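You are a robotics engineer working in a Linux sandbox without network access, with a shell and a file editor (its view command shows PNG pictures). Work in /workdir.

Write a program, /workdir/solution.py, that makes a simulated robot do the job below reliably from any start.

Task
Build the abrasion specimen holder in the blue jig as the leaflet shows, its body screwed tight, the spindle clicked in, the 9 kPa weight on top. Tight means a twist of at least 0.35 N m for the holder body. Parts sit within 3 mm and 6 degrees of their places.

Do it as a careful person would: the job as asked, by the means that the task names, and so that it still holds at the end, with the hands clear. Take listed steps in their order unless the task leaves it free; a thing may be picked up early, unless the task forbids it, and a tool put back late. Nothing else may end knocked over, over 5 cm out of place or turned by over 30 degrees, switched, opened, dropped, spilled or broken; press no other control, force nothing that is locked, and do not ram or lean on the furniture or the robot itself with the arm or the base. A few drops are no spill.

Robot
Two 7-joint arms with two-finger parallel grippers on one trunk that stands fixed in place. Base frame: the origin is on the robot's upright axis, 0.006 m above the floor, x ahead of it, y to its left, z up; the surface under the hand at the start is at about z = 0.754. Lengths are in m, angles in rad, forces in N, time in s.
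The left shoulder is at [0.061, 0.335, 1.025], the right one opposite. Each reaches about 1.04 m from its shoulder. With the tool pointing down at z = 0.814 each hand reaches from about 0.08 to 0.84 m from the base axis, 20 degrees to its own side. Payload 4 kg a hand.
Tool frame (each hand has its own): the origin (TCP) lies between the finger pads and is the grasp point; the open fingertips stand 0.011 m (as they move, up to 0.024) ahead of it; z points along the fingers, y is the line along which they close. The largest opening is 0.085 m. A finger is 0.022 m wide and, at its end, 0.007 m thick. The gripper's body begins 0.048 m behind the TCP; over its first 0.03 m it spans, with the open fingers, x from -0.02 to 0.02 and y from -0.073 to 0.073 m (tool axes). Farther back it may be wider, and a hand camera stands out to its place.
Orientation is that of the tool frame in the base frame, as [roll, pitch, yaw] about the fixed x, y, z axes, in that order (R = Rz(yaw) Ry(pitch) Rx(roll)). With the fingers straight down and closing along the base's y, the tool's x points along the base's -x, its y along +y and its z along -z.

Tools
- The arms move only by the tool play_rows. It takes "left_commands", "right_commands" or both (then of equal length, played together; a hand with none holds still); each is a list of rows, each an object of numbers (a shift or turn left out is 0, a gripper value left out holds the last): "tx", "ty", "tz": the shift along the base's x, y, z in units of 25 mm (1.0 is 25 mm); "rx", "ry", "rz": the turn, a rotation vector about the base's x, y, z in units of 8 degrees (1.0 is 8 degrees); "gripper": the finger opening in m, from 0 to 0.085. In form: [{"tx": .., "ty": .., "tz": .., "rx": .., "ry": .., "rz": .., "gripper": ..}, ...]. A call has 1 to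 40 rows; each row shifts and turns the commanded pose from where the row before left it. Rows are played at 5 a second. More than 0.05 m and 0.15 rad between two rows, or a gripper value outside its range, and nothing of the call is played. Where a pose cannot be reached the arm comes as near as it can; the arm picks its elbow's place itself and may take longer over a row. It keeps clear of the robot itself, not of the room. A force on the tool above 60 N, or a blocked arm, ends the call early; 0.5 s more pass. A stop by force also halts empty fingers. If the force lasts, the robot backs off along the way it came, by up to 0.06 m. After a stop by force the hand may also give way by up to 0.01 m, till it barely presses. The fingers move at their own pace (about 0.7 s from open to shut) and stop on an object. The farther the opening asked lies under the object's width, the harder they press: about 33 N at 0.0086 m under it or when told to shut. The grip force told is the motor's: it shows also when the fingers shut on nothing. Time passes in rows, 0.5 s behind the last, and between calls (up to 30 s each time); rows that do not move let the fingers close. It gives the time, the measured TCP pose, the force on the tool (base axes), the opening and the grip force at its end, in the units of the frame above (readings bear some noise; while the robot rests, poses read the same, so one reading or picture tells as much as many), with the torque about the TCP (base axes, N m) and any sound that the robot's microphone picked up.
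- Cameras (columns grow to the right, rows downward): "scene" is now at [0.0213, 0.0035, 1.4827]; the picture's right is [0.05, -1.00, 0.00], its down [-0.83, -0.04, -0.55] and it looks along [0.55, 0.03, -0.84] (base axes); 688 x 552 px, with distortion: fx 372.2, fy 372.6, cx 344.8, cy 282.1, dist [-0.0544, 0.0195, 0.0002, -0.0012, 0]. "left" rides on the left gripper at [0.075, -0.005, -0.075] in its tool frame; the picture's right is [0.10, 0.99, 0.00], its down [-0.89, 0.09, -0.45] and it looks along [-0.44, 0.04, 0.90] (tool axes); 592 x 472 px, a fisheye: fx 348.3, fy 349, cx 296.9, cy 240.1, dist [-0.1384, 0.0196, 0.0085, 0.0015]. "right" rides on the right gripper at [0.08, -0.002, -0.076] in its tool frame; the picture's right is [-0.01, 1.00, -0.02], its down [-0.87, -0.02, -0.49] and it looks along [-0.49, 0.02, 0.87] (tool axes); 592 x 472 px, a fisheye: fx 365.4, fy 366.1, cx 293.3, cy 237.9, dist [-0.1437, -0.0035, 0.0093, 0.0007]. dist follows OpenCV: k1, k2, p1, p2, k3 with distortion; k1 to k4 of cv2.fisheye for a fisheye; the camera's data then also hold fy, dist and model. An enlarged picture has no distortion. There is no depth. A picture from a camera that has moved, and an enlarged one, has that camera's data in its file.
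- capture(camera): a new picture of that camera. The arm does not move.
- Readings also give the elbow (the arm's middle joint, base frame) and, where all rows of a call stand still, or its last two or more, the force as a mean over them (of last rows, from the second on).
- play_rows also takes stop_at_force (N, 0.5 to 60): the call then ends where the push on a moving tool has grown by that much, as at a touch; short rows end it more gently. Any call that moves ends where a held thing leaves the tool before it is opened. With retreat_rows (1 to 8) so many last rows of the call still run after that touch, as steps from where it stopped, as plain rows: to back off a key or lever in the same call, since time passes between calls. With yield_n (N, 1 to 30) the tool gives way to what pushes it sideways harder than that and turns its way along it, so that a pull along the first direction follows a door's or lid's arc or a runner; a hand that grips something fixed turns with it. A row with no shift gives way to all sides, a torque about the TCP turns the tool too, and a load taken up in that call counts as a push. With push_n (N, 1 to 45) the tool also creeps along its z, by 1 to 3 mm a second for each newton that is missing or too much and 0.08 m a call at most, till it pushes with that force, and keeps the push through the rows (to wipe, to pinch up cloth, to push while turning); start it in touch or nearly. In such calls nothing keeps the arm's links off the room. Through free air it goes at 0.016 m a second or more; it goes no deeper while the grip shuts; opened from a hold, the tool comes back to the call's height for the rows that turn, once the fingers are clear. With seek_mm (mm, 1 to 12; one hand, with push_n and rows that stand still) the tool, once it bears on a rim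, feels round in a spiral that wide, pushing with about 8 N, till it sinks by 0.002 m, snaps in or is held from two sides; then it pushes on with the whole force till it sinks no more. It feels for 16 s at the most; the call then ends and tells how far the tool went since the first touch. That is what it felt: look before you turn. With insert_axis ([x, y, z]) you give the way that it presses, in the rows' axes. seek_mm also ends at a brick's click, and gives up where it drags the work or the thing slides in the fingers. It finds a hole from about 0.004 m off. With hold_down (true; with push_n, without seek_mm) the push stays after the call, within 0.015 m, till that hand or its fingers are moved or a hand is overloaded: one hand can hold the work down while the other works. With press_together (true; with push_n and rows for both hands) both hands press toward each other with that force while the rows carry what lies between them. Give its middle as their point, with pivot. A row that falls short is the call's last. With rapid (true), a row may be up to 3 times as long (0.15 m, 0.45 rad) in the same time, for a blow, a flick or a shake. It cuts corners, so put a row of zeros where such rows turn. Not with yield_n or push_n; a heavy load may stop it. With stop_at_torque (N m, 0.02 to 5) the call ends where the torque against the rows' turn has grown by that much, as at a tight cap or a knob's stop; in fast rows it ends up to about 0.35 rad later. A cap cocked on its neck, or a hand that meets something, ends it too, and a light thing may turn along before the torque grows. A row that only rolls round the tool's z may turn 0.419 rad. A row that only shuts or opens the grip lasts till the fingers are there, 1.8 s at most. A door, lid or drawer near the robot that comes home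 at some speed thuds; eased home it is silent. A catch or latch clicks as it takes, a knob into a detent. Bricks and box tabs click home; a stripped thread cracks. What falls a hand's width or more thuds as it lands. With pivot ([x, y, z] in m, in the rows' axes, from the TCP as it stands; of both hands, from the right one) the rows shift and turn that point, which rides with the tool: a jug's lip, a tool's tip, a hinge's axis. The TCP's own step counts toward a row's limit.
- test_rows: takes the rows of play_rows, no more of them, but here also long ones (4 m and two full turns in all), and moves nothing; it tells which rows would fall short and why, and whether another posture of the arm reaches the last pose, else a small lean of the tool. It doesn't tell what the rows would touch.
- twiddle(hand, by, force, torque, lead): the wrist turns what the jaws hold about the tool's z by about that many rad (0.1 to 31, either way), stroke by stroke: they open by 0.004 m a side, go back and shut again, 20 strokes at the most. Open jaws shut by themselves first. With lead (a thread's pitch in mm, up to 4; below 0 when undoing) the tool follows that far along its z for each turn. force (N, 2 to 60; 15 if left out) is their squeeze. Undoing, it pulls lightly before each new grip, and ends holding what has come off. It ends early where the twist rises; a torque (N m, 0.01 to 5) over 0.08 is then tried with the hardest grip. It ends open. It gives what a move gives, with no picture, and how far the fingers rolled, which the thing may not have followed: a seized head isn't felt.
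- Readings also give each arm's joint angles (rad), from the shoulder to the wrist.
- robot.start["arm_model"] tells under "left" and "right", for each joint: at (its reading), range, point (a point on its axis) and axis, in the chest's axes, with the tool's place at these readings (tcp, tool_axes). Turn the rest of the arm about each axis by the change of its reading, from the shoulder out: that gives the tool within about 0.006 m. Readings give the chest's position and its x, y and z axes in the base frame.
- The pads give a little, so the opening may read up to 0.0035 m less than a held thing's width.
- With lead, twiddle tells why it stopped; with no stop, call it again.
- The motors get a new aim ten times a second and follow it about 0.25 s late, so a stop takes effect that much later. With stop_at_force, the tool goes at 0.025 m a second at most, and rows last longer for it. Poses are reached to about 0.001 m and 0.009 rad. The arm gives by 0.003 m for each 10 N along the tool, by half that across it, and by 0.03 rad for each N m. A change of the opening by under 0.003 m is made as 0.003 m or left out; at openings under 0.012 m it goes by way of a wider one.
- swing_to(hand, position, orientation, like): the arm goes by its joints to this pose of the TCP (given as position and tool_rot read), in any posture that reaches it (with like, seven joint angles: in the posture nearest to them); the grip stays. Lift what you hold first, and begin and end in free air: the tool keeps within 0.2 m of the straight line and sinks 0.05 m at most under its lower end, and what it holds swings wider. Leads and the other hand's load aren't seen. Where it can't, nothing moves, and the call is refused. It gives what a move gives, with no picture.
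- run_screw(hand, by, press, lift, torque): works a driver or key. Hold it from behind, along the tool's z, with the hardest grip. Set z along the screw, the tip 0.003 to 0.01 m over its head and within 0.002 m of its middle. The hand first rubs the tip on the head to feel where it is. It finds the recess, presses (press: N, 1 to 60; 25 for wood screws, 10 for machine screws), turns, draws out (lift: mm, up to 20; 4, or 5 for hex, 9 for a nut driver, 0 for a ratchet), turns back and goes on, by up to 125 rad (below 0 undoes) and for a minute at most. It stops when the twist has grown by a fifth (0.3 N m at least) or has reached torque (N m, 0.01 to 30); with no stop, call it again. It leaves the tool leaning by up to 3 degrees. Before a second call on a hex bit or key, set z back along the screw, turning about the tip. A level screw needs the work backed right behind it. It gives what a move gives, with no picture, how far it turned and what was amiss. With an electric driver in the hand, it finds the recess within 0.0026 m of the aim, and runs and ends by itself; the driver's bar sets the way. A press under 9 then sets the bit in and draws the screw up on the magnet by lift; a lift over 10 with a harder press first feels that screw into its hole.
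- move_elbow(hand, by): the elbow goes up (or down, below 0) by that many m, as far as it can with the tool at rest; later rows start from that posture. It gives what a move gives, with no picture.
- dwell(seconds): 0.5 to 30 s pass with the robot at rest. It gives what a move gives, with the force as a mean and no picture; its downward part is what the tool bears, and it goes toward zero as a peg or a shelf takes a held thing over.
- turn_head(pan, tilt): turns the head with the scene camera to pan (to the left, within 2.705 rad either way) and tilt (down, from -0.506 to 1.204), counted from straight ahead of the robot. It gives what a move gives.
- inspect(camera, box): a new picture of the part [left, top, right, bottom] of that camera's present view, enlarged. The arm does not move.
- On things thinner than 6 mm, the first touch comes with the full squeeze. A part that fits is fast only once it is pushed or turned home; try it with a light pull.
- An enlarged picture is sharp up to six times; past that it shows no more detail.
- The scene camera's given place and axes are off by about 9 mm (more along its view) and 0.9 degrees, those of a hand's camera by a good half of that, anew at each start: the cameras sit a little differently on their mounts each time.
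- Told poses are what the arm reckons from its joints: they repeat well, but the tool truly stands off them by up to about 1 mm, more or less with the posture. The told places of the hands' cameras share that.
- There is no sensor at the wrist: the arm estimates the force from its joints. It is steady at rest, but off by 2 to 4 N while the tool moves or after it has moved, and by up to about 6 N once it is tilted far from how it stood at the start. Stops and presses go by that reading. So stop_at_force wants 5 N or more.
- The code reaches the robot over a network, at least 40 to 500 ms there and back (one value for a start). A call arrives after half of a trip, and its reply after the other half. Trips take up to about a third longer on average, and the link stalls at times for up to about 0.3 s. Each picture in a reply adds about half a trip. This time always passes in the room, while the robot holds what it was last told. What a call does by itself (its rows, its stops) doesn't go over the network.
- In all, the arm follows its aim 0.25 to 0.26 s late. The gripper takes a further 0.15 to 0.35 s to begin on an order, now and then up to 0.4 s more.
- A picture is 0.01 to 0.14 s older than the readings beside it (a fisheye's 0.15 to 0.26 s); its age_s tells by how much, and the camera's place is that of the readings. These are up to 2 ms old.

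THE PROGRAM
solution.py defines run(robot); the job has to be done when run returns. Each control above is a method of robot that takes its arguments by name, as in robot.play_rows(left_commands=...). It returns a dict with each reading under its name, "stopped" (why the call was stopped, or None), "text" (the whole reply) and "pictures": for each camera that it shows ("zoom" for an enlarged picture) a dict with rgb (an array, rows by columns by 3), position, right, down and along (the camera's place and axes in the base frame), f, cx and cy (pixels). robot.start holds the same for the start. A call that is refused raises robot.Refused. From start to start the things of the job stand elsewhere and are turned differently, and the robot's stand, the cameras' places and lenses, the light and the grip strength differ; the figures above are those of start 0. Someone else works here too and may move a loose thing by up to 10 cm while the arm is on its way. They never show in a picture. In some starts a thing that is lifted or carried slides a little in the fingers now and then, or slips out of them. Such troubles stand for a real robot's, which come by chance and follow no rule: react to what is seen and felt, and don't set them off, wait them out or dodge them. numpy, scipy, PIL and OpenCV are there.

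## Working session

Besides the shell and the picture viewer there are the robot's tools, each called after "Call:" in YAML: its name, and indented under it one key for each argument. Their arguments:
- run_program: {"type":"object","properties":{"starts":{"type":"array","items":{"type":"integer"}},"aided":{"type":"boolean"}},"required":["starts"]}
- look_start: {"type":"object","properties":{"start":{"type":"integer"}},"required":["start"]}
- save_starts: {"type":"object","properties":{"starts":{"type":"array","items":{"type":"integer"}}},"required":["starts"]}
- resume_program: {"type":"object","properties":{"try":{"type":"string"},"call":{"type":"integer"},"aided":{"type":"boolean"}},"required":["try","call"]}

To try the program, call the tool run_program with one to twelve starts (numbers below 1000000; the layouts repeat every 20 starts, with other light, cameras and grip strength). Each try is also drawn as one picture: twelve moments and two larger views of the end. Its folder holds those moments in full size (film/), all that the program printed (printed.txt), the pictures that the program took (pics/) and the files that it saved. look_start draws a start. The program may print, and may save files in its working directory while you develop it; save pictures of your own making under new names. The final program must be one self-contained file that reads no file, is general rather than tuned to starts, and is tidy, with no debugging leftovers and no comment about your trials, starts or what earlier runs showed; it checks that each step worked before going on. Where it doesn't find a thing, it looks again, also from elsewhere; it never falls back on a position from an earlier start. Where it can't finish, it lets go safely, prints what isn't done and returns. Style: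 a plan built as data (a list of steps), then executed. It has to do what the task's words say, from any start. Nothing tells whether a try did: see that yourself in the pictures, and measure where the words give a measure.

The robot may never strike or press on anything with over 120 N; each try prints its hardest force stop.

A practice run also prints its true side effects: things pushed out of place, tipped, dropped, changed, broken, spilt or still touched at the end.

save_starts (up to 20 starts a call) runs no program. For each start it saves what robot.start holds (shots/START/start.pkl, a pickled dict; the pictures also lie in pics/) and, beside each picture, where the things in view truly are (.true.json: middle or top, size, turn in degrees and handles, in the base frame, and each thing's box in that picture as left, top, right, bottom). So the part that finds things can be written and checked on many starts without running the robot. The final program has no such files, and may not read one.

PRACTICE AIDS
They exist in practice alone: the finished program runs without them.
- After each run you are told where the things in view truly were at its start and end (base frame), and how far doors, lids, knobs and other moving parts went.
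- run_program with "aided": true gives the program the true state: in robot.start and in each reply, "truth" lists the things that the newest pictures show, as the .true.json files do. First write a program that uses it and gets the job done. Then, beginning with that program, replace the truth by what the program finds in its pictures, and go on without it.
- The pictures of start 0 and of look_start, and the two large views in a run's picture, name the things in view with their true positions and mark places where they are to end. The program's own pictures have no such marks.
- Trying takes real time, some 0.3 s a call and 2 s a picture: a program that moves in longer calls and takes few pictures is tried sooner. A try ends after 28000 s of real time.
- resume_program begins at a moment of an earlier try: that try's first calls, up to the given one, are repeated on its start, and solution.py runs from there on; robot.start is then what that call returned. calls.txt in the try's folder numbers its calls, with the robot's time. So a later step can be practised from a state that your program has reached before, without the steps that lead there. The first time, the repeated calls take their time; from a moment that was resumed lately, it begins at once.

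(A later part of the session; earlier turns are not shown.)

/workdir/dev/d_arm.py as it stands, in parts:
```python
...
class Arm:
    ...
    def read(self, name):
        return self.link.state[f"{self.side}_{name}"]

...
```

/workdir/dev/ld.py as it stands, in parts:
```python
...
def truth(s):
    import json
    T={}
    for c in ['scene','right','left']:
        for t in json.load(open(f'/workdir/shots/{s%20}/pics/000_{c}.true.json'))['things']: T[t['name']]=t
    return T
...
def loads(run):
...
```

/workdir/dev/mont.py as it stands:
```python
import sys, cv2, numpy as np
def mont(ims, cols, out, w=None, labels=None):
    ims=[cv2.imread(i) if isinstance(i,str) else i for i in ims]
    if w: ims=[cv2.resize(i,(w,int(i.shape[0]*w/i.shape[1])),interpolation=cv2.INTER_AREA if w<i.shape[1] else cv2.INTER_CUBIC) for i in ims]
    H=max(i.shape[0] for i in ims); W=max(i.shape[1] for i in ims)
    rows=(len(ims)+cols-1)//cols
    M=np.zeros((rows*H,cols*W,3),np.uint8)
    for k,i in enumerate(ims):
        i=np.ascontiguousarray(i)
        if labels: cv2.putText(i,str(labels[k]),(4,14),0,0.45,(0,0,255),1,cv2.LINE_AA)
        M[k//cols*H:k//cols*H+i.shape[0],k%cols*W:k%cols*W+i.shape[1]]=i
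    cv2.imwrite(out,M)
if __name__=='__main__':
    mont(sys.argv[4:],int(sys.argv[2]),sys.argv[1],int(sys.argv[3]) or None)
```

Call:
run_program:
  starts: [20,21,22,23,24,25,26,27,28,29]
  aided: true

```text
start 20: the program ran to its end; ended at 25 s after 27 calls; force stops 0; side effects: none; picture: runs/012_start20/film.png
truly, at the start (base frame, m): clamp ring middle [0.434, 0.087, 0.763], turned 32.0 degrees; cloth specimen middle [0.583, 0.218, 0.78], turned -99.0 degrees; foam disc middle [0.594, 0.285, 0.781], turned -99.0 degrees; brass insert middle [0.384, 0.18, 0.768], turned -34.0 degrees; thin loading weight middle [0.607, -0.146, 0.765], turned -100.0 degrees; holder body middle [0.513, -0.147, 0.775], turned -165.0 degrees; holder spindle middle [0.575, 0.166, 0.824], turned -99.0 degrees; disc stand middle [0.585, 0.23, 0.77], turned -99.0 degrees; thick loading weight middle [0.537, -0.243, 0.77], turned -66.0 degrees; small spray bottle middle [0.673, 0.444, 0.874], turned 84.0 degrees; label middle [0.444, 0.554, 0.834], turned -80.0 degrees; label feeder middle [0.489, 0.562, 0.794], turned -80.0 degrees
truly, at the end (base frame, m): clamp ring middle [0.434, 0.087, 0.763], turned 32.0 degrees; cloth specimen middle [0.583, 0.218, 0.78], turned -99.0 degrees; foam disc middle [0.594, 0.285, 0.781], turned -99.0 degrees; brass insert middle [0.384, 0.18, 0.768], turned -34.0 degrees; thin loading weight middle [0.607, -0.146, 0.765], turned -100.0 degrees; holder body middle [0.513, -0.147, 0.775], turned -165.0 degrees; holder spindle middle [0.575, 0.166, 0.824], turned -99.0 degrees; label middle [0.444, 0.554, 0.834], turned -80.0 degrees; label feeder middle [0.489, 0.562, 0.794], turned -80.0 degrees; small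 spray bottle middle [0.673, 0.444, 0.874], turned 84.0 degrees

start 21: the program ran to its end; ended at 32 s after 27 calls; force stops 0; side effects: none; picture: runs/012_start21/film.png
truly, at the start (base frame, m): clamp ring middle [0.603, -0.068, 0.699], turned -11.0 degrees; cloth specimen middle [0.49, 0.122, 0.715], turned -85.0 degrees; foam disc middle [0.485, 0.183, 0.716], turned -85.0 degrees; brass insert middle [0.494, -0.222, 0.703], turned -42.0 degrees; thin loading weight middle [0.427, -0.06, 0.701], turned 118.0 degrees; holder body middle [0.392, 0.211, 0.71], turned 109.0 degrees; holder spindle middle [0.51, 0.064, 0.755], turned -109.0 degrees; reagent jar middle [0.656, 0.118, 0.753], turned -123.0 degrees; disc stand middle [0.489, 0.133, 0.705], turned -85.0 degrees; leaflet middle [0.802, -0.182, 0.819], turned -112.0 degrees; label middle [0.56, 0.423, 0.763], turned -101.0 degrees; label feeder middle [0.601, 0.415, 0.726], turned -101.0 degrees; thick loading weight middle [0.35, -0.326, 0.705], turned -70.0 degrees; blue mailer right inner wall middle [0.591, 0.576, 0.691], turned to 0.0 degrees (shut 90.0, open 0.0)
truly, at the end (base frame, m): clamp ring middle [0.603, -0.068, 0.699], turned -11.0 degrees; cloth specimen middle [0.49, 0.122, 0.715], turned -85.0 degrees; foam disc middle [0.485, 0.183, 0.716], turned -85.0 degrees; brass insert middle [0.494, -0.222, 0.703], turned -42.0 degrees; thin loading weight middle [0.427, -0.06, 0.701], turned 118.0 degrees; holder body middle [0.392, 0.211, 0.71], turned 109.0 degrees; holder spindle middle [0.51, 0.064, 0.755], turned -109.0 degrees; label middle [0.56, 0.423, 0.763], turned -101.0 degrees; thick loading weight middle [0.35, -0.326, 0.705], turned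 -70.0 degrees; label feeder middle [0.601, 0.415, 0.726], turned -101.0 degrees; blue mailer right front ear middle [0.52, 0.657, 0.691], turned to -0.0 degrees (shut 90.0, open 0.0); blue mailer right inner wall middle [0.591, 0.576, 0.691], turned to 0.0 degrees (shut 90.0, open 0.0); blue mailer right wall top middle [0.595, 0.607, 0.691], turned to 0.0 degrees (shut 90.0, open 0.0); blue mailer right outer wall middle [0.598, 0.639, 0.691], turned to -0.0 degrees (shut 90.0, open 0.0)
truly, parts that move: blue mailer right inner wall turns from 90 (shut) to 0 (open) degrees: 0 at the start, 0 to 0 on the way, 0 at the end; blue mailer right front ear turns from 90 (shut) to 0 (open) degrees: -0 at the start, -0 to -0 on the way, -0 at the end; blue mailer right wall top turns from 90 (shut) to 0 (open) degrees: 0 at the start, 0 to 0 on the way, 0 at the end; blue mailer right outer wall turns from 90 (shut) to 0 (open) degrees: -0 at the start, -0 to -0 on the way, -0 at the end

start 22: the program ran to its end; ended at 25 s after 27 calls; force stops 0; side effects: none; picture: runs/012_start22/film.png
truly, at the start (base frame, m): clamp ring middle [0.257, 0.02, 0.835], turned 139.0 degrees; cloth specimen middle [0.447, 0.183, 0.852], turned -79.0 degrees; foam disc middle [0.434, 0.245, 0.853], turned -79.0 degrees; brass insert middle [0.297, -0.084, 0.839], turned -25.0 degrees; thin loading weight middle [0.407, -0.152, 0.837], turned -60.0 degrees; holder body middle [0.344, 0.289, 0.846], turned -141.0 degrees; holder spindle middle [0.437, 0.114, 0.892], turned 10.0 degrees; disc stand middle [0.444, 0.194, 0.842], turned -79.0 degrees; thick loading weight middle [0.301, -0.278, 0.842], turned -60.0 degrees; lab beaker middle [0.47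, -0.375, 0.876], turned 148.0 degrees; leaflet middle [0.721, -0.028, 0.967], turned -98.0 degrees; label middle [0.499, 0.532, 0.905], turned -100.0 degrees; label feeder middle [0.544, 0.524, 0.865], turned -100.0 degrees
truly, at the end (base frame, m): clamp ring middle [0.257, 0.02, 0.835], turned 139.0 degrees; cloth specimen middle [0.447, 0.183, 0.852], turned -79.0 degrees; foam disc middle [0.434, 0.245, 0.853], turned -79.0 degrees; brass insert middle [0.297, -0.084, 0.839], turned -25.0 degrees; thin loading weight middle [0.407, -0.152, 0.837], turned -60.0 degrees; holder body middle [0.344, 0.289, 0.846], turned -141.0 degrees; holder spindle middle [0.437, 0.114, 0.892], turned 10.0 degrees; label middle [0.499, 0.532, 0.905], turned -100.0 degrees; lab beaker middle [0.47, -0.375, 0.876], turned 148.0 degrees; label feeder middle [0.544, 0.524, 0.865], turned -100.0 degrees; thick loading weight middle [0.301, -0.278, 0.842], turned -60.0 degrees

start 23: the program ran to its end; ended at 30 s after 27 calls; force stops 0; side effects: none; picture: runs/012_start23/film.png
truly, at the start (base frame, m): clamp ring middle [0.518, 0.033, 0.703], turned -66.0 degrees; cloth specimen middle [0.625, 0.107, 0.718], turned -108.0 degrees; foam disc middle [0.645, 0.17, 0.719], turned -108.0 degrees; brass insert middle [0.368, -0.268, 0.707], turned -12.0 degrees; thin loading weight middle [0.432, -0.163, 0.704], turned -125.0 degrees; holder body middle [0.503, -0.258, 0.713], turned 96.0 degrees; holder spindle middle [0.609, 0.057, 0.76], turned -108.0 degrees; label middle [0.513, 0.398, 0.767], turned -89.0 degrees; thick loading weight middle [0.471, -0.345, 0.71], turned -115.0 degrees; label feeder middle [0.555, 0.399, 0.731], turned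 -89.0 degrees; disc stand middle [0.629, 0.119, 0.709], turned -108.0 degrees; conical flask middle [0.671, -0.357, 0.765], turned 27.0 degrees; blue mailer right lid wing middle [0.53, 0.506, 0.696], turned to 0.0 degrees (shut 90.0, open 0.0); reagent jar middle [0.836, 0.351, 0.757], turned -34.0 degrees; blue mailer right back ear middle [0.456, 0.542, 0.696], turned to 0.0 degrees (shut 90.0, open 0.0); blue mailer right inner wall middle [0.349, 0.524, 0.696], turned to 0.0 degrees (shut 90.0, open 0.0)
truly, at the end (base frame, m): clamp ring middle [0.518, 0.033, 0.703], turned -66.0 degrees; cloth specimen middle [0.625, 0.107, 0.718], turned -108.0 degrees; foam disc middle [0.645, 0.17, 0.719], turned -108.0 degrees; brass insert middle [0.368, -0.268, 0.707], turned -12.0 degrees; thin loading weight middle [0.432, -0.163, 0.704], turned -125.0 degrees; holder body middle [0.503, -0.258, 0.713], turned 96.0 degrees; holder spindle middle [0.609, 0.057, 0.76], turned -108.0 degrees; label middle [0.513, 0.398, 0.767], turned -89.0 degrees; blue mailer right inner wall middle [0.349, 0.524, 0.696], turned to 0.0 degrees (shut 90.0, open 0.0); blue mailer right wall top middle [0.366, 0.551, 0.696], turned to 0.0 degrees (shut 90.0, open 0.0); thick loading weight middle [0.471, -0.345, 0.71], turned -115.0 degrees; label feeder middle [0.555, 0.399, 0.731], turned -89.0 degrees; blue mailer right outer wall middle [0.383, 0.578, 0.696], turned to -0.0 degrees (shut 90.0, open 0.0); blue mailer right back ear middle [0.456, 0.542, 0.696], turned to 0.0 degrees (shut 90.0, open 0.0); blue mailer right lid wing middle [0.53, 0.506, 0.696], turned to 0.0 degrees (shut 90.0, open 0.0); blue mailer right front ear middle [0.321, 0.629, 0.696], turned to -0.0 degrees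 (shut 90.0, open 0.0)
truly, parts that move: blue mailer right lid wing turns from 90 (shut) to 0 (open) degrees: 0 at the start, 0 to 0 on the way, 0 at the end; blue mailer right back ear turns from 90 (shut) to 0 (open) degrees: 0 at the start, 0 to 0 on the way, 0 at the end; blue mailer right inner wall turns from 90 (shut) to 0 (open) degrees: 0 at the start, 0 to 0 on the way, 0 at the end; blue mailer right wall top turns from 90 (shut) to 0 (open) degrees: 0 at the start, 0 to 0 on the way, 0 at the end; blue mailer right outer wall turns from 90 (shut) to 0 (open) degrees: -0 at the start, -0 to -0 on the way, -0 at the end; blue mailer right front ear turns from 90 (shut) to 0 (open) degrees: -0 at the start, -0 to -0 on the way, -0 at the end

start 24: the program ran to its end; ended at 27 s after 27 calls; force stops 0; side effects: none; picture: runs/012_start24/film.png
truly, at the start (base frame, m): clamp ring middle [0.652, -0.232, 0.765], turned 38.0 degrees; cloth specimen middle [0.575, 0.051, 0.781], turned -120.0 degrees; foam disc middle [0.608, 0.108, 0.782], turned -120.0 degrees; brass insert middle [0.787, -0.342, 0.769], turned -71.0 degrees; thin loading weight middle [0.656, 0.237, 0.767], turned 119.0 degrees; holder body middle [0.588, -0.081, 0.776], turned -41.0 degrees; holder spindle middle [0.549, 0.007, 0.824], turned -114.0 degrees; thick loading weight middle [0.654, -0.383, 0.772], turned -106.0 degrees; disc stand middle [0.581, 0.062, 0.771], turned -120.0 degrees; label middle [0.627, 0.382, 0.834], turned -84.0 degrees; label feeder middle [0.671, 0.387, 0.795], turned -84.0 degrees
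truly, at the end (base frame, m): clamp ring middle [0.652, -0.232, 0.765], turned 38.0 degrees; cloth specimen middle [0.575, 0.051, 0.781], turned -120.0 degrees; foam disc middle [0.608, 0.108, 0.782], turned -120.0 degrees; brass insert middle [0.787, -0.342, 0.769], turned -71.0 degrees; thin loading weight middle [0.656, 0.237, 0.767], turned 119.0 degrees; holder body middle [0.588, -0.081, 0.776], turned -41.0 degrees; holder spindle middle [0.549, 0.007, 0.824], turned -114.0 degrees; blue mailer right inner wall middle [0.48, 0.527, 0.758], turned to 0.0 degrees (shut 90.0, open 0.0); label middle [0.627, 0.382, 0.834], turned -84.0 degrees; blue mailer right wall top middle [0.487, 0.56, 0.758], turned to 0.0 degrees (shut 90.0, open 0.0); blue mailer right front ear middle [0.411, 0.619, 0.758], turned to -0.0 degrees (shut 90.0, open 0.0); blue mailer right outer wall middle [0.493, 0.594, 0.758], turned to -0.0 degrees (shut 90.0, open 0.0)
truly, parts that move: blue mailer right inner wall turns from 90 (shut) to 0 (open) degrees: 0 at the start, 0 to 0 on the way, 0 at the end; blue mailer right wall top turns from 90 (shut) to 0 (open) degrees: 0 at the start, 0 to 0 on the way, 0 at the end; blue mailer right front ear turns from 90 (shut) to 0 (open) degrees: -0 at the start, -0 to -0 on the way, -0 at the end; blue mailer right outer wall turns from 90 (shut) to 0 (open) degrees: -0 at the start, -0 to -0 on the way, -0 at the end

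start 25: the program ran to its end; ended at 32 s after 27 calls; force stops 0; side effects: none; picture: runs/012_start25/film.png
truly, at the start (base frame, m): clamp ring middle [0.412, 0.021, 0.73], turned -14.0 degrees; cloth specimen middle [0.668, 0.043, 0.745], turned -97.0 degrees; foam disc middle [0.676, 0.102, 0.746], turned -97.0 degrees; brass insert middle [0.379, -0.082, 0.734], turned 108.0 degrees; thin loading weight middle [0.626, -0.262, 0.732], turned -102.0 degrees; holder body middle [0.646, -0.081, 0.74], turned -16.0 degrees; holder spindle middle [0.64, -0.012, 0.78], turned -80.0 degrees; thick loading weight middle [0.448, -0.335, 0.737], turned -44.0 degrees; label middle [0.573, 0.348, 0.794], turned -96.0 degrees; disc stand middle [0.67, 0.054, 0.736], turned -97.0 degrees; label feeder middle [0.614, 0.344, 0.758], turned -96.0 degrees; steel wash pot middle [0.878, 0.205, 0.779], turned -52.0 degrees; leaflet middle [0.835, -0.168, 0.849], turned -101.0 degrees; blue mailer right lid wing middle [0.621, 0.459, 0.723], turned to 0.0 degrees (shut 90.0, open 0.0)
truly, at the end (base frame, m): clamp ring middle [0.412, 0.021, 0.73], turned -14.0 degrees; cloth specimen middle [0.668, 0.043, 0.745], turned -97.0 degrees; foam disc middle [0.676, 0.102, 0.746], turned -97.0 degrees; brass insert middle [0.379, -0.082, 0.734], turned 108.0 degrees; thin loading weight middle [0.626, -0.262, 0.732], turned -102.0 degrees; holder body middle [0.646, -0.081, 0.74], turned -16.0 degrees; holder spindle middle [0.64, -0.012, 0.78], turned -80.0 degrees; label middle [0.573, 0.348, 0.794], turned -96.0 degrees; thick loading weight middle [0.448, -0.335, 0.737], turned -44.0 degrees; blue mailer right inner wall middle [0.452, 0.519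, 0.723], turned to 0.0 degrees (shut 90.0, open 0.0); blue mailer right wall top middle [0.475, 0.54, 0.723], turned to 0.0 degrees (shut 90.0, open 0.0); blue mailer right outer wall middle [0.498, 0.562, 0.723], turned to -0.0 degrees (shut 90.0, open 0.0); blue mailer right front ear middle [0.45, 0.625, 0.723], turned to -0.0 degrees (shut 90.0, open 0.0); blue mailer right back ear middle [0.558, 0.511, 0.723], turned to 0.0 degrees (shut 90.0, open 0.0); label feeder middle [0.614, 0.344, 0.758], turned -96.0 degrees
truly, parts that move: blue mailer right lid wing turns from 90 (shut) to 0 (open) degrees: 0 at the start, 0 to 0 on the way, 0 at the end; blue mailer right inner wall turns from 90 (shut) to 0 (open) degrees: 0 at the start, 0 to 0 on the way, 0 at the end; blue mailer right wall top turns from 90 (shut) to 0 (open) degrees: 0 at the start, 0 to 0 on the way, 0 at the end; blue mailer right outer wall turns from 90 (shut) to 0 (open) degrees: -0 at the start, -0 to -0 on the way, -0 at the end; blue mailer right front ear turns from 90 (shut) to 0 (open) degrees: -0 at the start, -0 to -0 on the way, -0 at the end; blue mailer right back ear turns from 90 (shut) to 0 (open) degrees: 0 at the start, 0 to 0 on the way, 0 at the end

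start 26: the program ran to its end; ended at 26 s after 26 calls; force stops 0; side effects: none; picture: runs/012_start26/film.png
truly, at the start (base frame, m): clamp ring middle [0.267, 0.023, 0.658], turned 25.0 degrees; cloth specimen middle [0.333, 0.234, 0.673], turned -67.0 degrees; foam disc middle [0.309, 0.289, 0.674], turned -67.0 degrees; brass insert middle [0.215, 0.244, 0.662], turned -118.0 degrees; thin loading weight middle [0.263, 0.101, 0.66], turned 162.0 degrees; holder body middle [0.487, 0.119, 0.668], turned 167.0 degrees; holder spindle middle [0.351, 0.191, 0.713], turned -46.0 degrees; conical flask middle [0.528, 0.51, 0.717], turned 45.0 degrees; label middle [0.319, 0.507, 0.719], turned -83.0 degrees; label feeder middle [0.359, 0.512, 0.685], turned -83.0 degrees; thick loading weight middle [0.348, -0.116, 0.664], turned -128.0 degrees; leaflet middle [0.658, 0.121, 0.772], turned -82.0 degrees; disc stand middle [0.328, 0.245, 0.664], turned -67.0 degrees; blue mailer right inner wall middle [0.392, 0.648, 0.651], turned to 0.0 degrees (shut 90.0, open 0.0); blue mailer right wall top middle [0.37, 0.669, 0.651], turned to 0.0 degrees (shut 90.0, open 0.0); blue mailer right outer wall middle [0.349, 0.69, 0.651], turned to -0.0 degrees (shut 90.0, open 0.0)
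truly, at the end (base frame, m): clamp ring middle [0.267, 0.023, 0.658], turned 25.0 degrees; cloth specimen middle [0.333, 0.234, 0.673], turned -67.0 degrees; foam disc middle [0.309, 0.289, 0.674], turned -67.0 degrees; brass insert middle [0.215, 0.244, 0.662], turned -118.0 degrees; thin loading weight middle [0.263, 0.101, 0.66], turned 162.0 degrees; holder body middle [0.487, 0.119, 0.668], turned 167.0 degrees; holder spindle middle [0.351, 0.191, 0.713], turned -46.0 degrees; label middle [0.319, 0.507, 0.719], turned -83.0 degrees; label feeder middle [0.359, 0.512, 0.685], turned -83.0 degrees; conical flask middle [0.528, 0.51, 0.717], turned 45.0 degrees
truly, parts that move: blue mailer right inner wall turns from 90 (shut) to 0 (open) degrees: 0 at the start, 0 to 0 on the way, 0 at the end; blue mailer right wall top turns from 90 (shut) to 0 (open) degrees: 0 at the start, 0 to 0 on the way, 0 at the end; blue mailer right outer wall turns from 90 (shut) to 0 (open) degrees: -0 at the start, -0 to -0 on the way, -0 at the end

start 27: the program ran to its end; ended at 25 s after 27 calls; force stops 0; side effects: none; picture: runs/012_start27/film.png
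truly, at the start (base frame, m): clamp ring middle [0.636, -0.217, 0.685], turned -80.0 degrees; cloth specimen middle [0.592, 0.172, 0.7], turned -65.0 degrees; foam disc middle [0.565, 0.228, 0.701], turned -65.0 degrees; brass insert middle [0.398, 0.134, 0.689], turned 81.0 degrees; thin loading weight middle [0.659, 0.032, 0.687], turned 93.0 degrees; holder body middle [0.467, 0.108, 0.695], turned -43.0 degrees; holder spindle middle [0.595, 0.118, 0.736], turned -28.0 degrees; thick loading weight middle [0.533, -0.285, 0.691], turned -22.0 degrees; label middle [0.478, 0.441, 0.747], turned -82.0 degrees; disc stand middle [0.587, 0.182, 0.691], turned -65.0 degrees; label feeder middle [0.517, 0.447, 0.712], turned -82.0 degrees; small spray bottle middle [0.793, -0.249, 0.782], turned 45.0 degrees; steel wash pot middle [0.675, 0.42, 0.733], turned 38.0 degrees; leaflet middle [0.819, 0.07, 0.801], turned -90.0 degrees
truly, at the end (base frame, m): clamp ring middle [0.636, -0.217, 0.685], turned -80.0 degrees; cloth specimen middle [0.592, 0.172, 0.7], turned -65.0 degrees; foam disc middle [0.565, 0.228, 0.701], turned -65.0 degrees; brass insert middle [0.398, 0.134, 0.689], turned 81.0 degrees; thin loading weight middle [0.659, 0.032, 0.687], turned 93.0 degrees; holder body middle [0.467, 0.108, 0.695], turned -43.0 degrees; holder spindle middle [0.595, 0.118, 0.736], turned -28.0 degrees; label middle [0.478, 0.441, 0.747], turned -82.0 degrees; label feeder middle [0.517, 0.447, 0.712], turned -82.0 degrees

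start 28: the program ran to its end; ended at 28 s after 27 calls; force stops 0; side effects: none; picture: runs/012_start28/film.png
truly, at the start (base frame, m): clamp ring middle [0.503, -0.249, 0.801], turned 51.0 degrees; cloth specimen middle [0.481, 0.074, 0.816], turned -133.0 degrees; foam disc middle [0.524, 0.12, 0.817], turned -133.0 degrees; brass insert middle [0.275, -0.328, 0.805], turned -91.0 degrees; thin loading weight middle [0.385, -0.227, 0.802], turned 133.0 degrees; holder body middle [0.34, 0.044, 0.811], turned 18.0 degrees; holder spindle middle [0.448, 0.038, 0.857], turned -133.0 degrees; lab bottle middle [0.438, -0.436, 0.866], turned 33.0 degrees; disc stand middle [0.489, 0.082, 0.807], turned -133.0 degrees; thick loading weight middle [0.355, -0.356, 0.807], turned -132.0 degrees; label middle [0.52, 0.395, 0.87], turned -99.0 degrees; label feeder middle [0.564, 0.388, 0.831], turned -99.0 degrees; leaflet middle [0.762, -0.114, 0.93], turned -109.0 degrees
truly, at the end (base frame, m): clamp ring middle [0.503, -0.249, 0.801], turned 51.0 degrees; cloth specimen middle [0.481, 0.074, 0.816], turned -133.0 degrees; foam disc middle [0.524, 0.12, 0.817], turned -133.0 degrees; brass insert middle [0.275, -0.328, 0.805], turned -91.0 degrees; thin loading weight middle [0.385, -0.227, 0.802], turned 133.0 degrees; holder body middle [0.34, 0.044, 0.811], turned 18.0 degrees; holder spindle middle [0.448, 0.038, 0.857], turned -133.0 degrees; lab bottle middle [0.438, -0.436, 0.866], turned 33.0 degrees; label middle [0.52, 0.395, 0.87], turned -99.0 degrees; thick loading weight middle [0.355, -0.356, 0.807], turned -132.0 degrees; label feeder middle [0.564, 0.388, 0.831], turned -99.0 degrees; blue mailer right front ear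 middle [0.449, 0.618, 0.794], turned to -0.0 degrees (shut 90.0, open 0.0); blue mailer right inner wall middle [0.558, 0.582, 0.794], turned to 0.0 degrees (shut 90.0, open 0.0); blue mailer right wall top middle [0.544, 0.613, 0.794], turned to 0.0 degrees (shut 90.0, open 0.0); blue mailer right outer wall middle [0.53, 0.644, 0.794], turned to -0.0 degrees (shut 90.0, open 0.0); blue mailer front wall middle [0.399, 0.725, 0.794], turned to 0.0 degrees (shut 90.0, open 0.0)
truly, parts that move: blue mailer right front ear turns from 90 (shut) to 0 (open) degrees: -0 at the start, -0 to -0 on the way, -0 at the end; blue mailer right inner wall turns from 90 (shut) to 0 (open) degrees: 0 at the start, 0 to 0 on the way, 0 at the end; blue mailer right wall top turns from 90 (shut) to 0 (open) degrees: 0 at the start, 0 to 0 on the way, 0 at the end; blue mailer right outer wall turns from 90 (shut) to 0 (open) degrees: -0 at the start, -0 to -0 on the way, -0 at the end; blue mailer front wall turns from 90 (shut) to 0 (open) degrees: 0 at the start, 0 to 0 on the way, 0 at the end

start 29: the program ran to its end; ended at 33 s after 27 calls; force stops 0; side effects: none; picture: runs/012_start29/film.png
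truly, at the start (base frame, m): clamp ring middle [0.375, 0.104, 0.726], turned 39.0 degrees; cloth specimen middle [0.563, -0.078, 0.74], turned -90.0 degrees; foam disc middle [0.563, -0.013, 0.741], turned -90.0 degrees; brass insert middle [0.321, -0.218, 0.73], turned 78.0 degrees; thin loading weight middle [0.35, -0.052, 0.728], turned -177.0 degrees; holder body middle [0.333, -0.133, 0.736], turned 48.0 degrees; holder spindle middle [0.544, -0.131, 0.774], turned -74.0 degrees; label middle [0.428, 0.305, 0.79], turned -92.0 degrees; label feeder middle [0.469, 0.304, 0.754], turned -92.0 degrees; thick loading weight middle [0.342, -0.361, 0.733], turned -129.0 degrees; leaflet middle [0.743, -0.228, 0.845], turned -101.0 degrees; steel wash pot middle [0.768, 0.143, 0.775], turned 31.0 degrees; disc stand middle [0.563, -0.066, 0.732], turned -90.0 degrees; blue mailer right front ear middle [0.437, 0.45, 0.72], turned to -0.0 degrees (shut 90.0, open 0.0); blue mailer right inner wall middle [0.542, 0.468, 0.72], turned to 0.0 degrees (shut 90.0, open 0.0); blue mailer right wall top middle [0.517, 0.487, 0.72], turned to 0.0 degrees (shut 90.0, open 0.0)
truly, at the end (base frame, m): clamp ring middle [0.375, 0.104, 0.726], turned 39.0 degrees; cloth specimen middle [0.563, -0.078, 0.74], turned -90.0 degrees; foam disc middle [0.563, -0.013, 0.741], turned -90.0 degrees; brass insert middle [0.321, -0.218, 0.73], turned 78.0 degrees; thin loading weight middle [0.35, -0.052, 0.728], turned -177.0 degrees; holder body middle [0.333, -0.133, 0.736], turned 48.0 degrees; holder spindle middle [0.544, -0.131, 0.774], turned -74.0 degrees; label middle [0.428, 0.305, 0.79], turned -92.0 degrees; thick loading weight middle [0.342, -0.361, 0.733], turned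 -129.0 degrees; blue mailer front wall middle [0.351, 0.516, 0.72], turned to 0.0 degrees (shut 90.0, open 0.0); blue mailer right front ear middle [0.437, 0.45, 0.72], turned to -0.0 degrees (shut 90.0, open 0.0); label feeder middle [0.469, 0.304, 0.754], turned -92.0 degrees; blue mailer middle [0.4, 0.579, 0.72], turned -38.0 degrees; blue mailer right outer wall middle [0.493, 0.506, 0.72], turned to -0.0 degrees (shut 90.0, open 0.0); blue mailer right wall top middle [0.517, 0.487, 0.72], turned to 0.0 degrees (shut 90.0, open 0.0); blue mailer left front ear middle [0.266, 0.584, 0.72], turned to -0.0 degrees (shut 90.0, open 0.0)
truly, parts that move: blue mailer right front ear turns from 90 (shut) to 0 (open) degrees: -0 at the start, -0 to -0 on the way, -0 at the end; blue mailer right inner wall turns from 90 (shut) to 0 (open) degrees: 0 at the start, 0 to 0 on the way, 0 at the end; blue mailer right wall top turns from 90 (shut) to 0 (open) degrees: 0 at the start, 0 to 0 on the way, 0 at the end; blue mailer front wall turns from 90 (shut) to 0 (open) degrees: 0 at the start, 0 to 0 on the way, 0 at the end; blue mailer right outer wall turns from 90 (shut) to 0 (open) degrees: -0 at the start, -0 to -0 on the way, -0 at the end; blue mailer left front ear turns from 90 (shut) to 0 (open) degrees: -0 at the start, -0 to -0 on the way, -0 at the end
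```

```bash
cd /workdir
cat runs/012_start21/dbg.txt | cut -c1-400; for s in 20 22 23 24 25 26 27 28 29; do tail -n +3 runs/012_start$s/dbg.txt | cut -c1-220; done
cat > tmp/t1.py <<'EOF'
exec(open('/workdir/dev/ld.py').read())
ims=[]
for s in (23,28,22):
    L=loads(f'012_start{s}')
    ims+=[e['pic']['rgb'][...,::-1] for e in L[:3]]
mont(ims,3,'/workdir/tmp/a.png',560)
print([ (e['n'],e['pic']['rgb'].shape[:2],round(e['pic']['f'])) for e in L])
EOF
python tmp/t1.py
```

```text
[3] left [0.3585 0.45   1.0194] [-0.686, 0.178, 0.161, 1.887, -0.49, 1.347, -0.942] 1.158786532892723 0.2881329517030202 [[-3.05433, 3.05433], [-2.19911, 2.19911], [-3.05433, 3.05433], [0.03491, 2.53073], [-3.05433, 3.05433], [-2.04204, 2.04204], [-3.05433, 3.05433]]
[6] right [ 0.3606 -0.4518  1.0196] [-0.955, 0.188, -0.159, 1.873, -0.443, 1.312, -1.009] -1.1681980014522875 0.2862627291958645 [[-3.05433, 3.05433], [-2.19911, 2.19911], [-3.05433, 3.05433], [0.03491, 2.53073], [-3.05433, 3.05433], [-2.04204, 2.04204], [-3.05433, 3.05433]]
[10] [(np.float64(0.55), array([ 0.494 , -0.0947,  0.6948])), (np.float64(0.59), array([ 0.4933, -0.0945,  0.6936])), (np.float64(0.62), array([ 0.4972, -0.0945,  0.6957])), (np.float64(1.55), array([0.6541, 0.1218, 0.8105]))]
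[10] [(np.float64(0.61), array([0.5699, 0.0279, 0.7613])), (np.float64(0.65), array([0.5636, 0.0287, 0.7575])), (np.float64(0.69), array([0.5682, 0.0295, 0.7575])), (np.float64(2.52), array([0.8504, 0.2535, 0.946 ]))]
[10] [(np.float64(0.49), array([ 0.4356, -0.0101,  0.8081])), (np.float64(0.79), array([ 0.4234, -0.0126,  0.8261])), (np.float64(0.81), array([ 0.4343, -0.0237,  0.8229])), (np.float64(1.49), array([1.1054, 0.2272, 0.74
[10] [(np.float64(0.53), array([ 0.5494, -0.1012,  0.6822])), (np.float64(0.53), array([ 0.5505, -0.0997,  0.6899])), (np.float64(0.68), array([ 0.5563, -0.0966,  0.6908])), (np.float64(1.61), array([0.8442, 0.3444, 0.79
[10] [(np.float64(0.55), array([ 0.7142, -0.1236,  0.749 ])), (np.float64(0.63), array([ 0.715 , -0.1142,  0.7617])), (np.float64(0.76), array([ 0.7269, -0.1169,  0.7492])), (np.float64(2.67), array([ 0.8304, -0.1684,  0
[10] [(np.float64(0.58), array([ 0.5574, -0.1168,  0.7162])), (np.float64(0.7), array([ 0.5593, -0.1305,  0.7358])), (np.float64(0.71), array([ 0.5672, -0.1322,  0.7116])), (np.float64(3.3), array([ 0.4255, -0.0937,  0.9
[9] [(np.float64(0.67), array([0.3975, 0.0841, 0.6549])), (np.float64(0.67), array([0.3961, 0.0839, 0.6501])), (np.float64(0.67), array([0.4043, 0.0816, 0.6543])), (np.float64(2.34), array([0.2774, 0.0543, 0.9074]))]
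[10] [(np.float64(0.51), array([ 0.5788, -0.0562,  0.6911])), (np.float64(0.61), array([ 0.5823, -0.0446,  0.6782])), (np.float64(0.63), array([ 0.5936, -0.0567,  0.6735])), (np.float64(5.88), array([1.0753, 0.0224, 0.96
[10] [(np.float64(0.46), array([ 0.4663, -0.1218,  0.79  ])), (np.float64(1.12), array([ 0.4582, -0.1221,  0.7982])), (np.float64(1.14), array([ 0.4676, -0.1282,  0.7997])), (np.float64(2.16), array([ 0.5284, -0.3233,  0
[10] [(np.float64(0.39), array([ 0.4402, -0.1381,  0.71  ])), (np.float64(0.46), array([ 0.4444, -0.1429,  0.7183])), (np.float64(0.47), array([ 0.4388, -0.1388,  0.717 ])), (np.float64(2.61), array([0.407 , 0.1326, 0.88
[(8, (552, 688), 286), (9, (472, 592), 352), (10, (472, 592), 352), (11, (548, 688), 2791), (12, (592, 592), 1793), (13, (592, 592), 1856), (14, (548, 688), 771), (15, (548, 688), 772), (16, (548, 688), 769), (17, (548, 688), 1079), (18, (548, 688), 1161), (19, (548, 688), 1084), (20, (548, 688), 2365), (21, (548, 688), 2892), (22, (548, 688), 2765), (23, (548, 688), 2518), (24, (548, 688), 2484), (25, (548, 688), 2850), (26, (548, 688), 2927), (27, (548, 688), 2443)]
```

View /workdir/tmp/a.png

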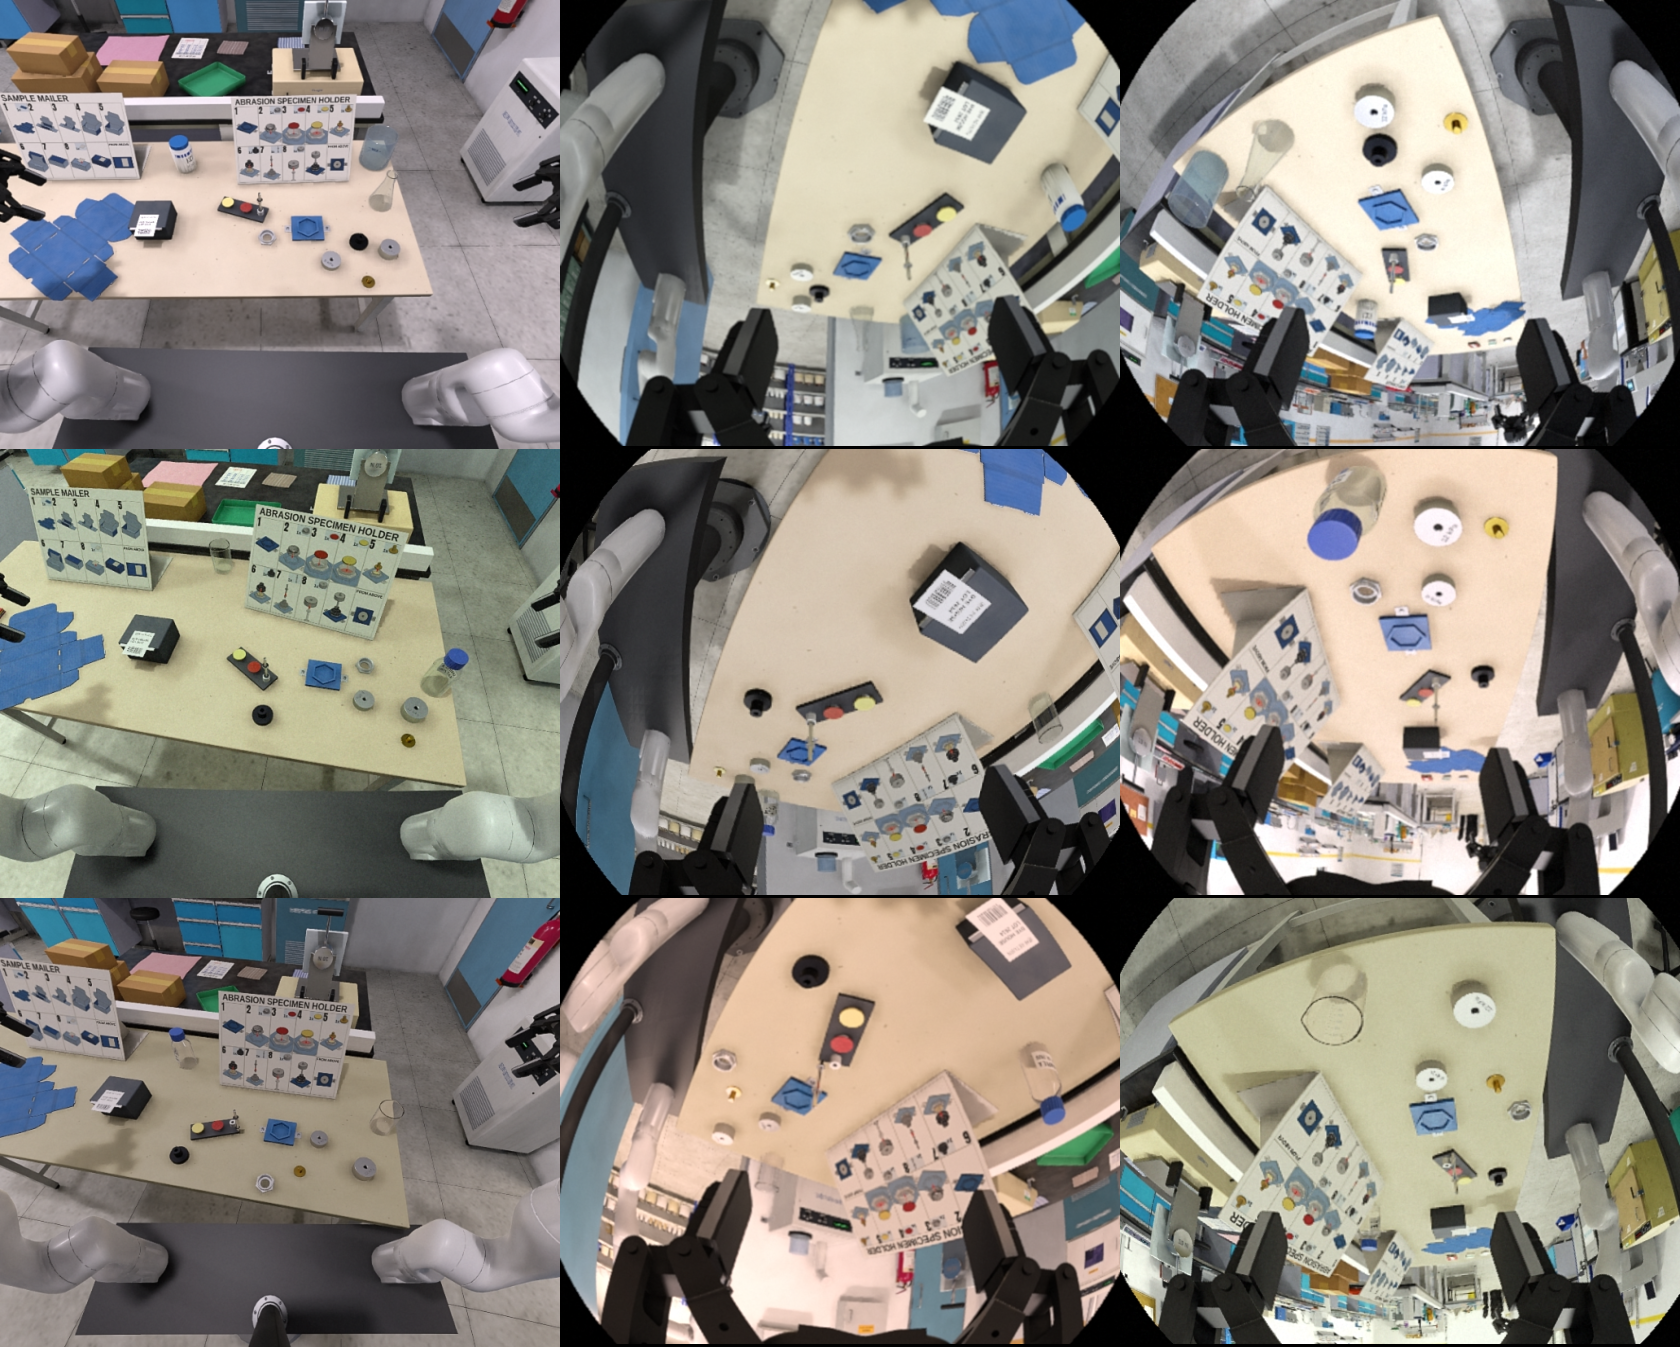

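```bash
cd /workdir && cat > tmp/t1.py <<'EOF'
exec(open('/workdir/dev/ld.py').read())
ims=[]
for s in range(20,30):
    L=loads(f'012_start{s}')
    for e in L[-8:]:
        im=e['pic']['rgb'][...,::-1]; ims.append(im[274-190:274+190,344-190:344+190])
mont(ims,8,'/workdir/tmp/a.png',150)
EOF
python tmp/t1.py
```

```text
(no output)
```

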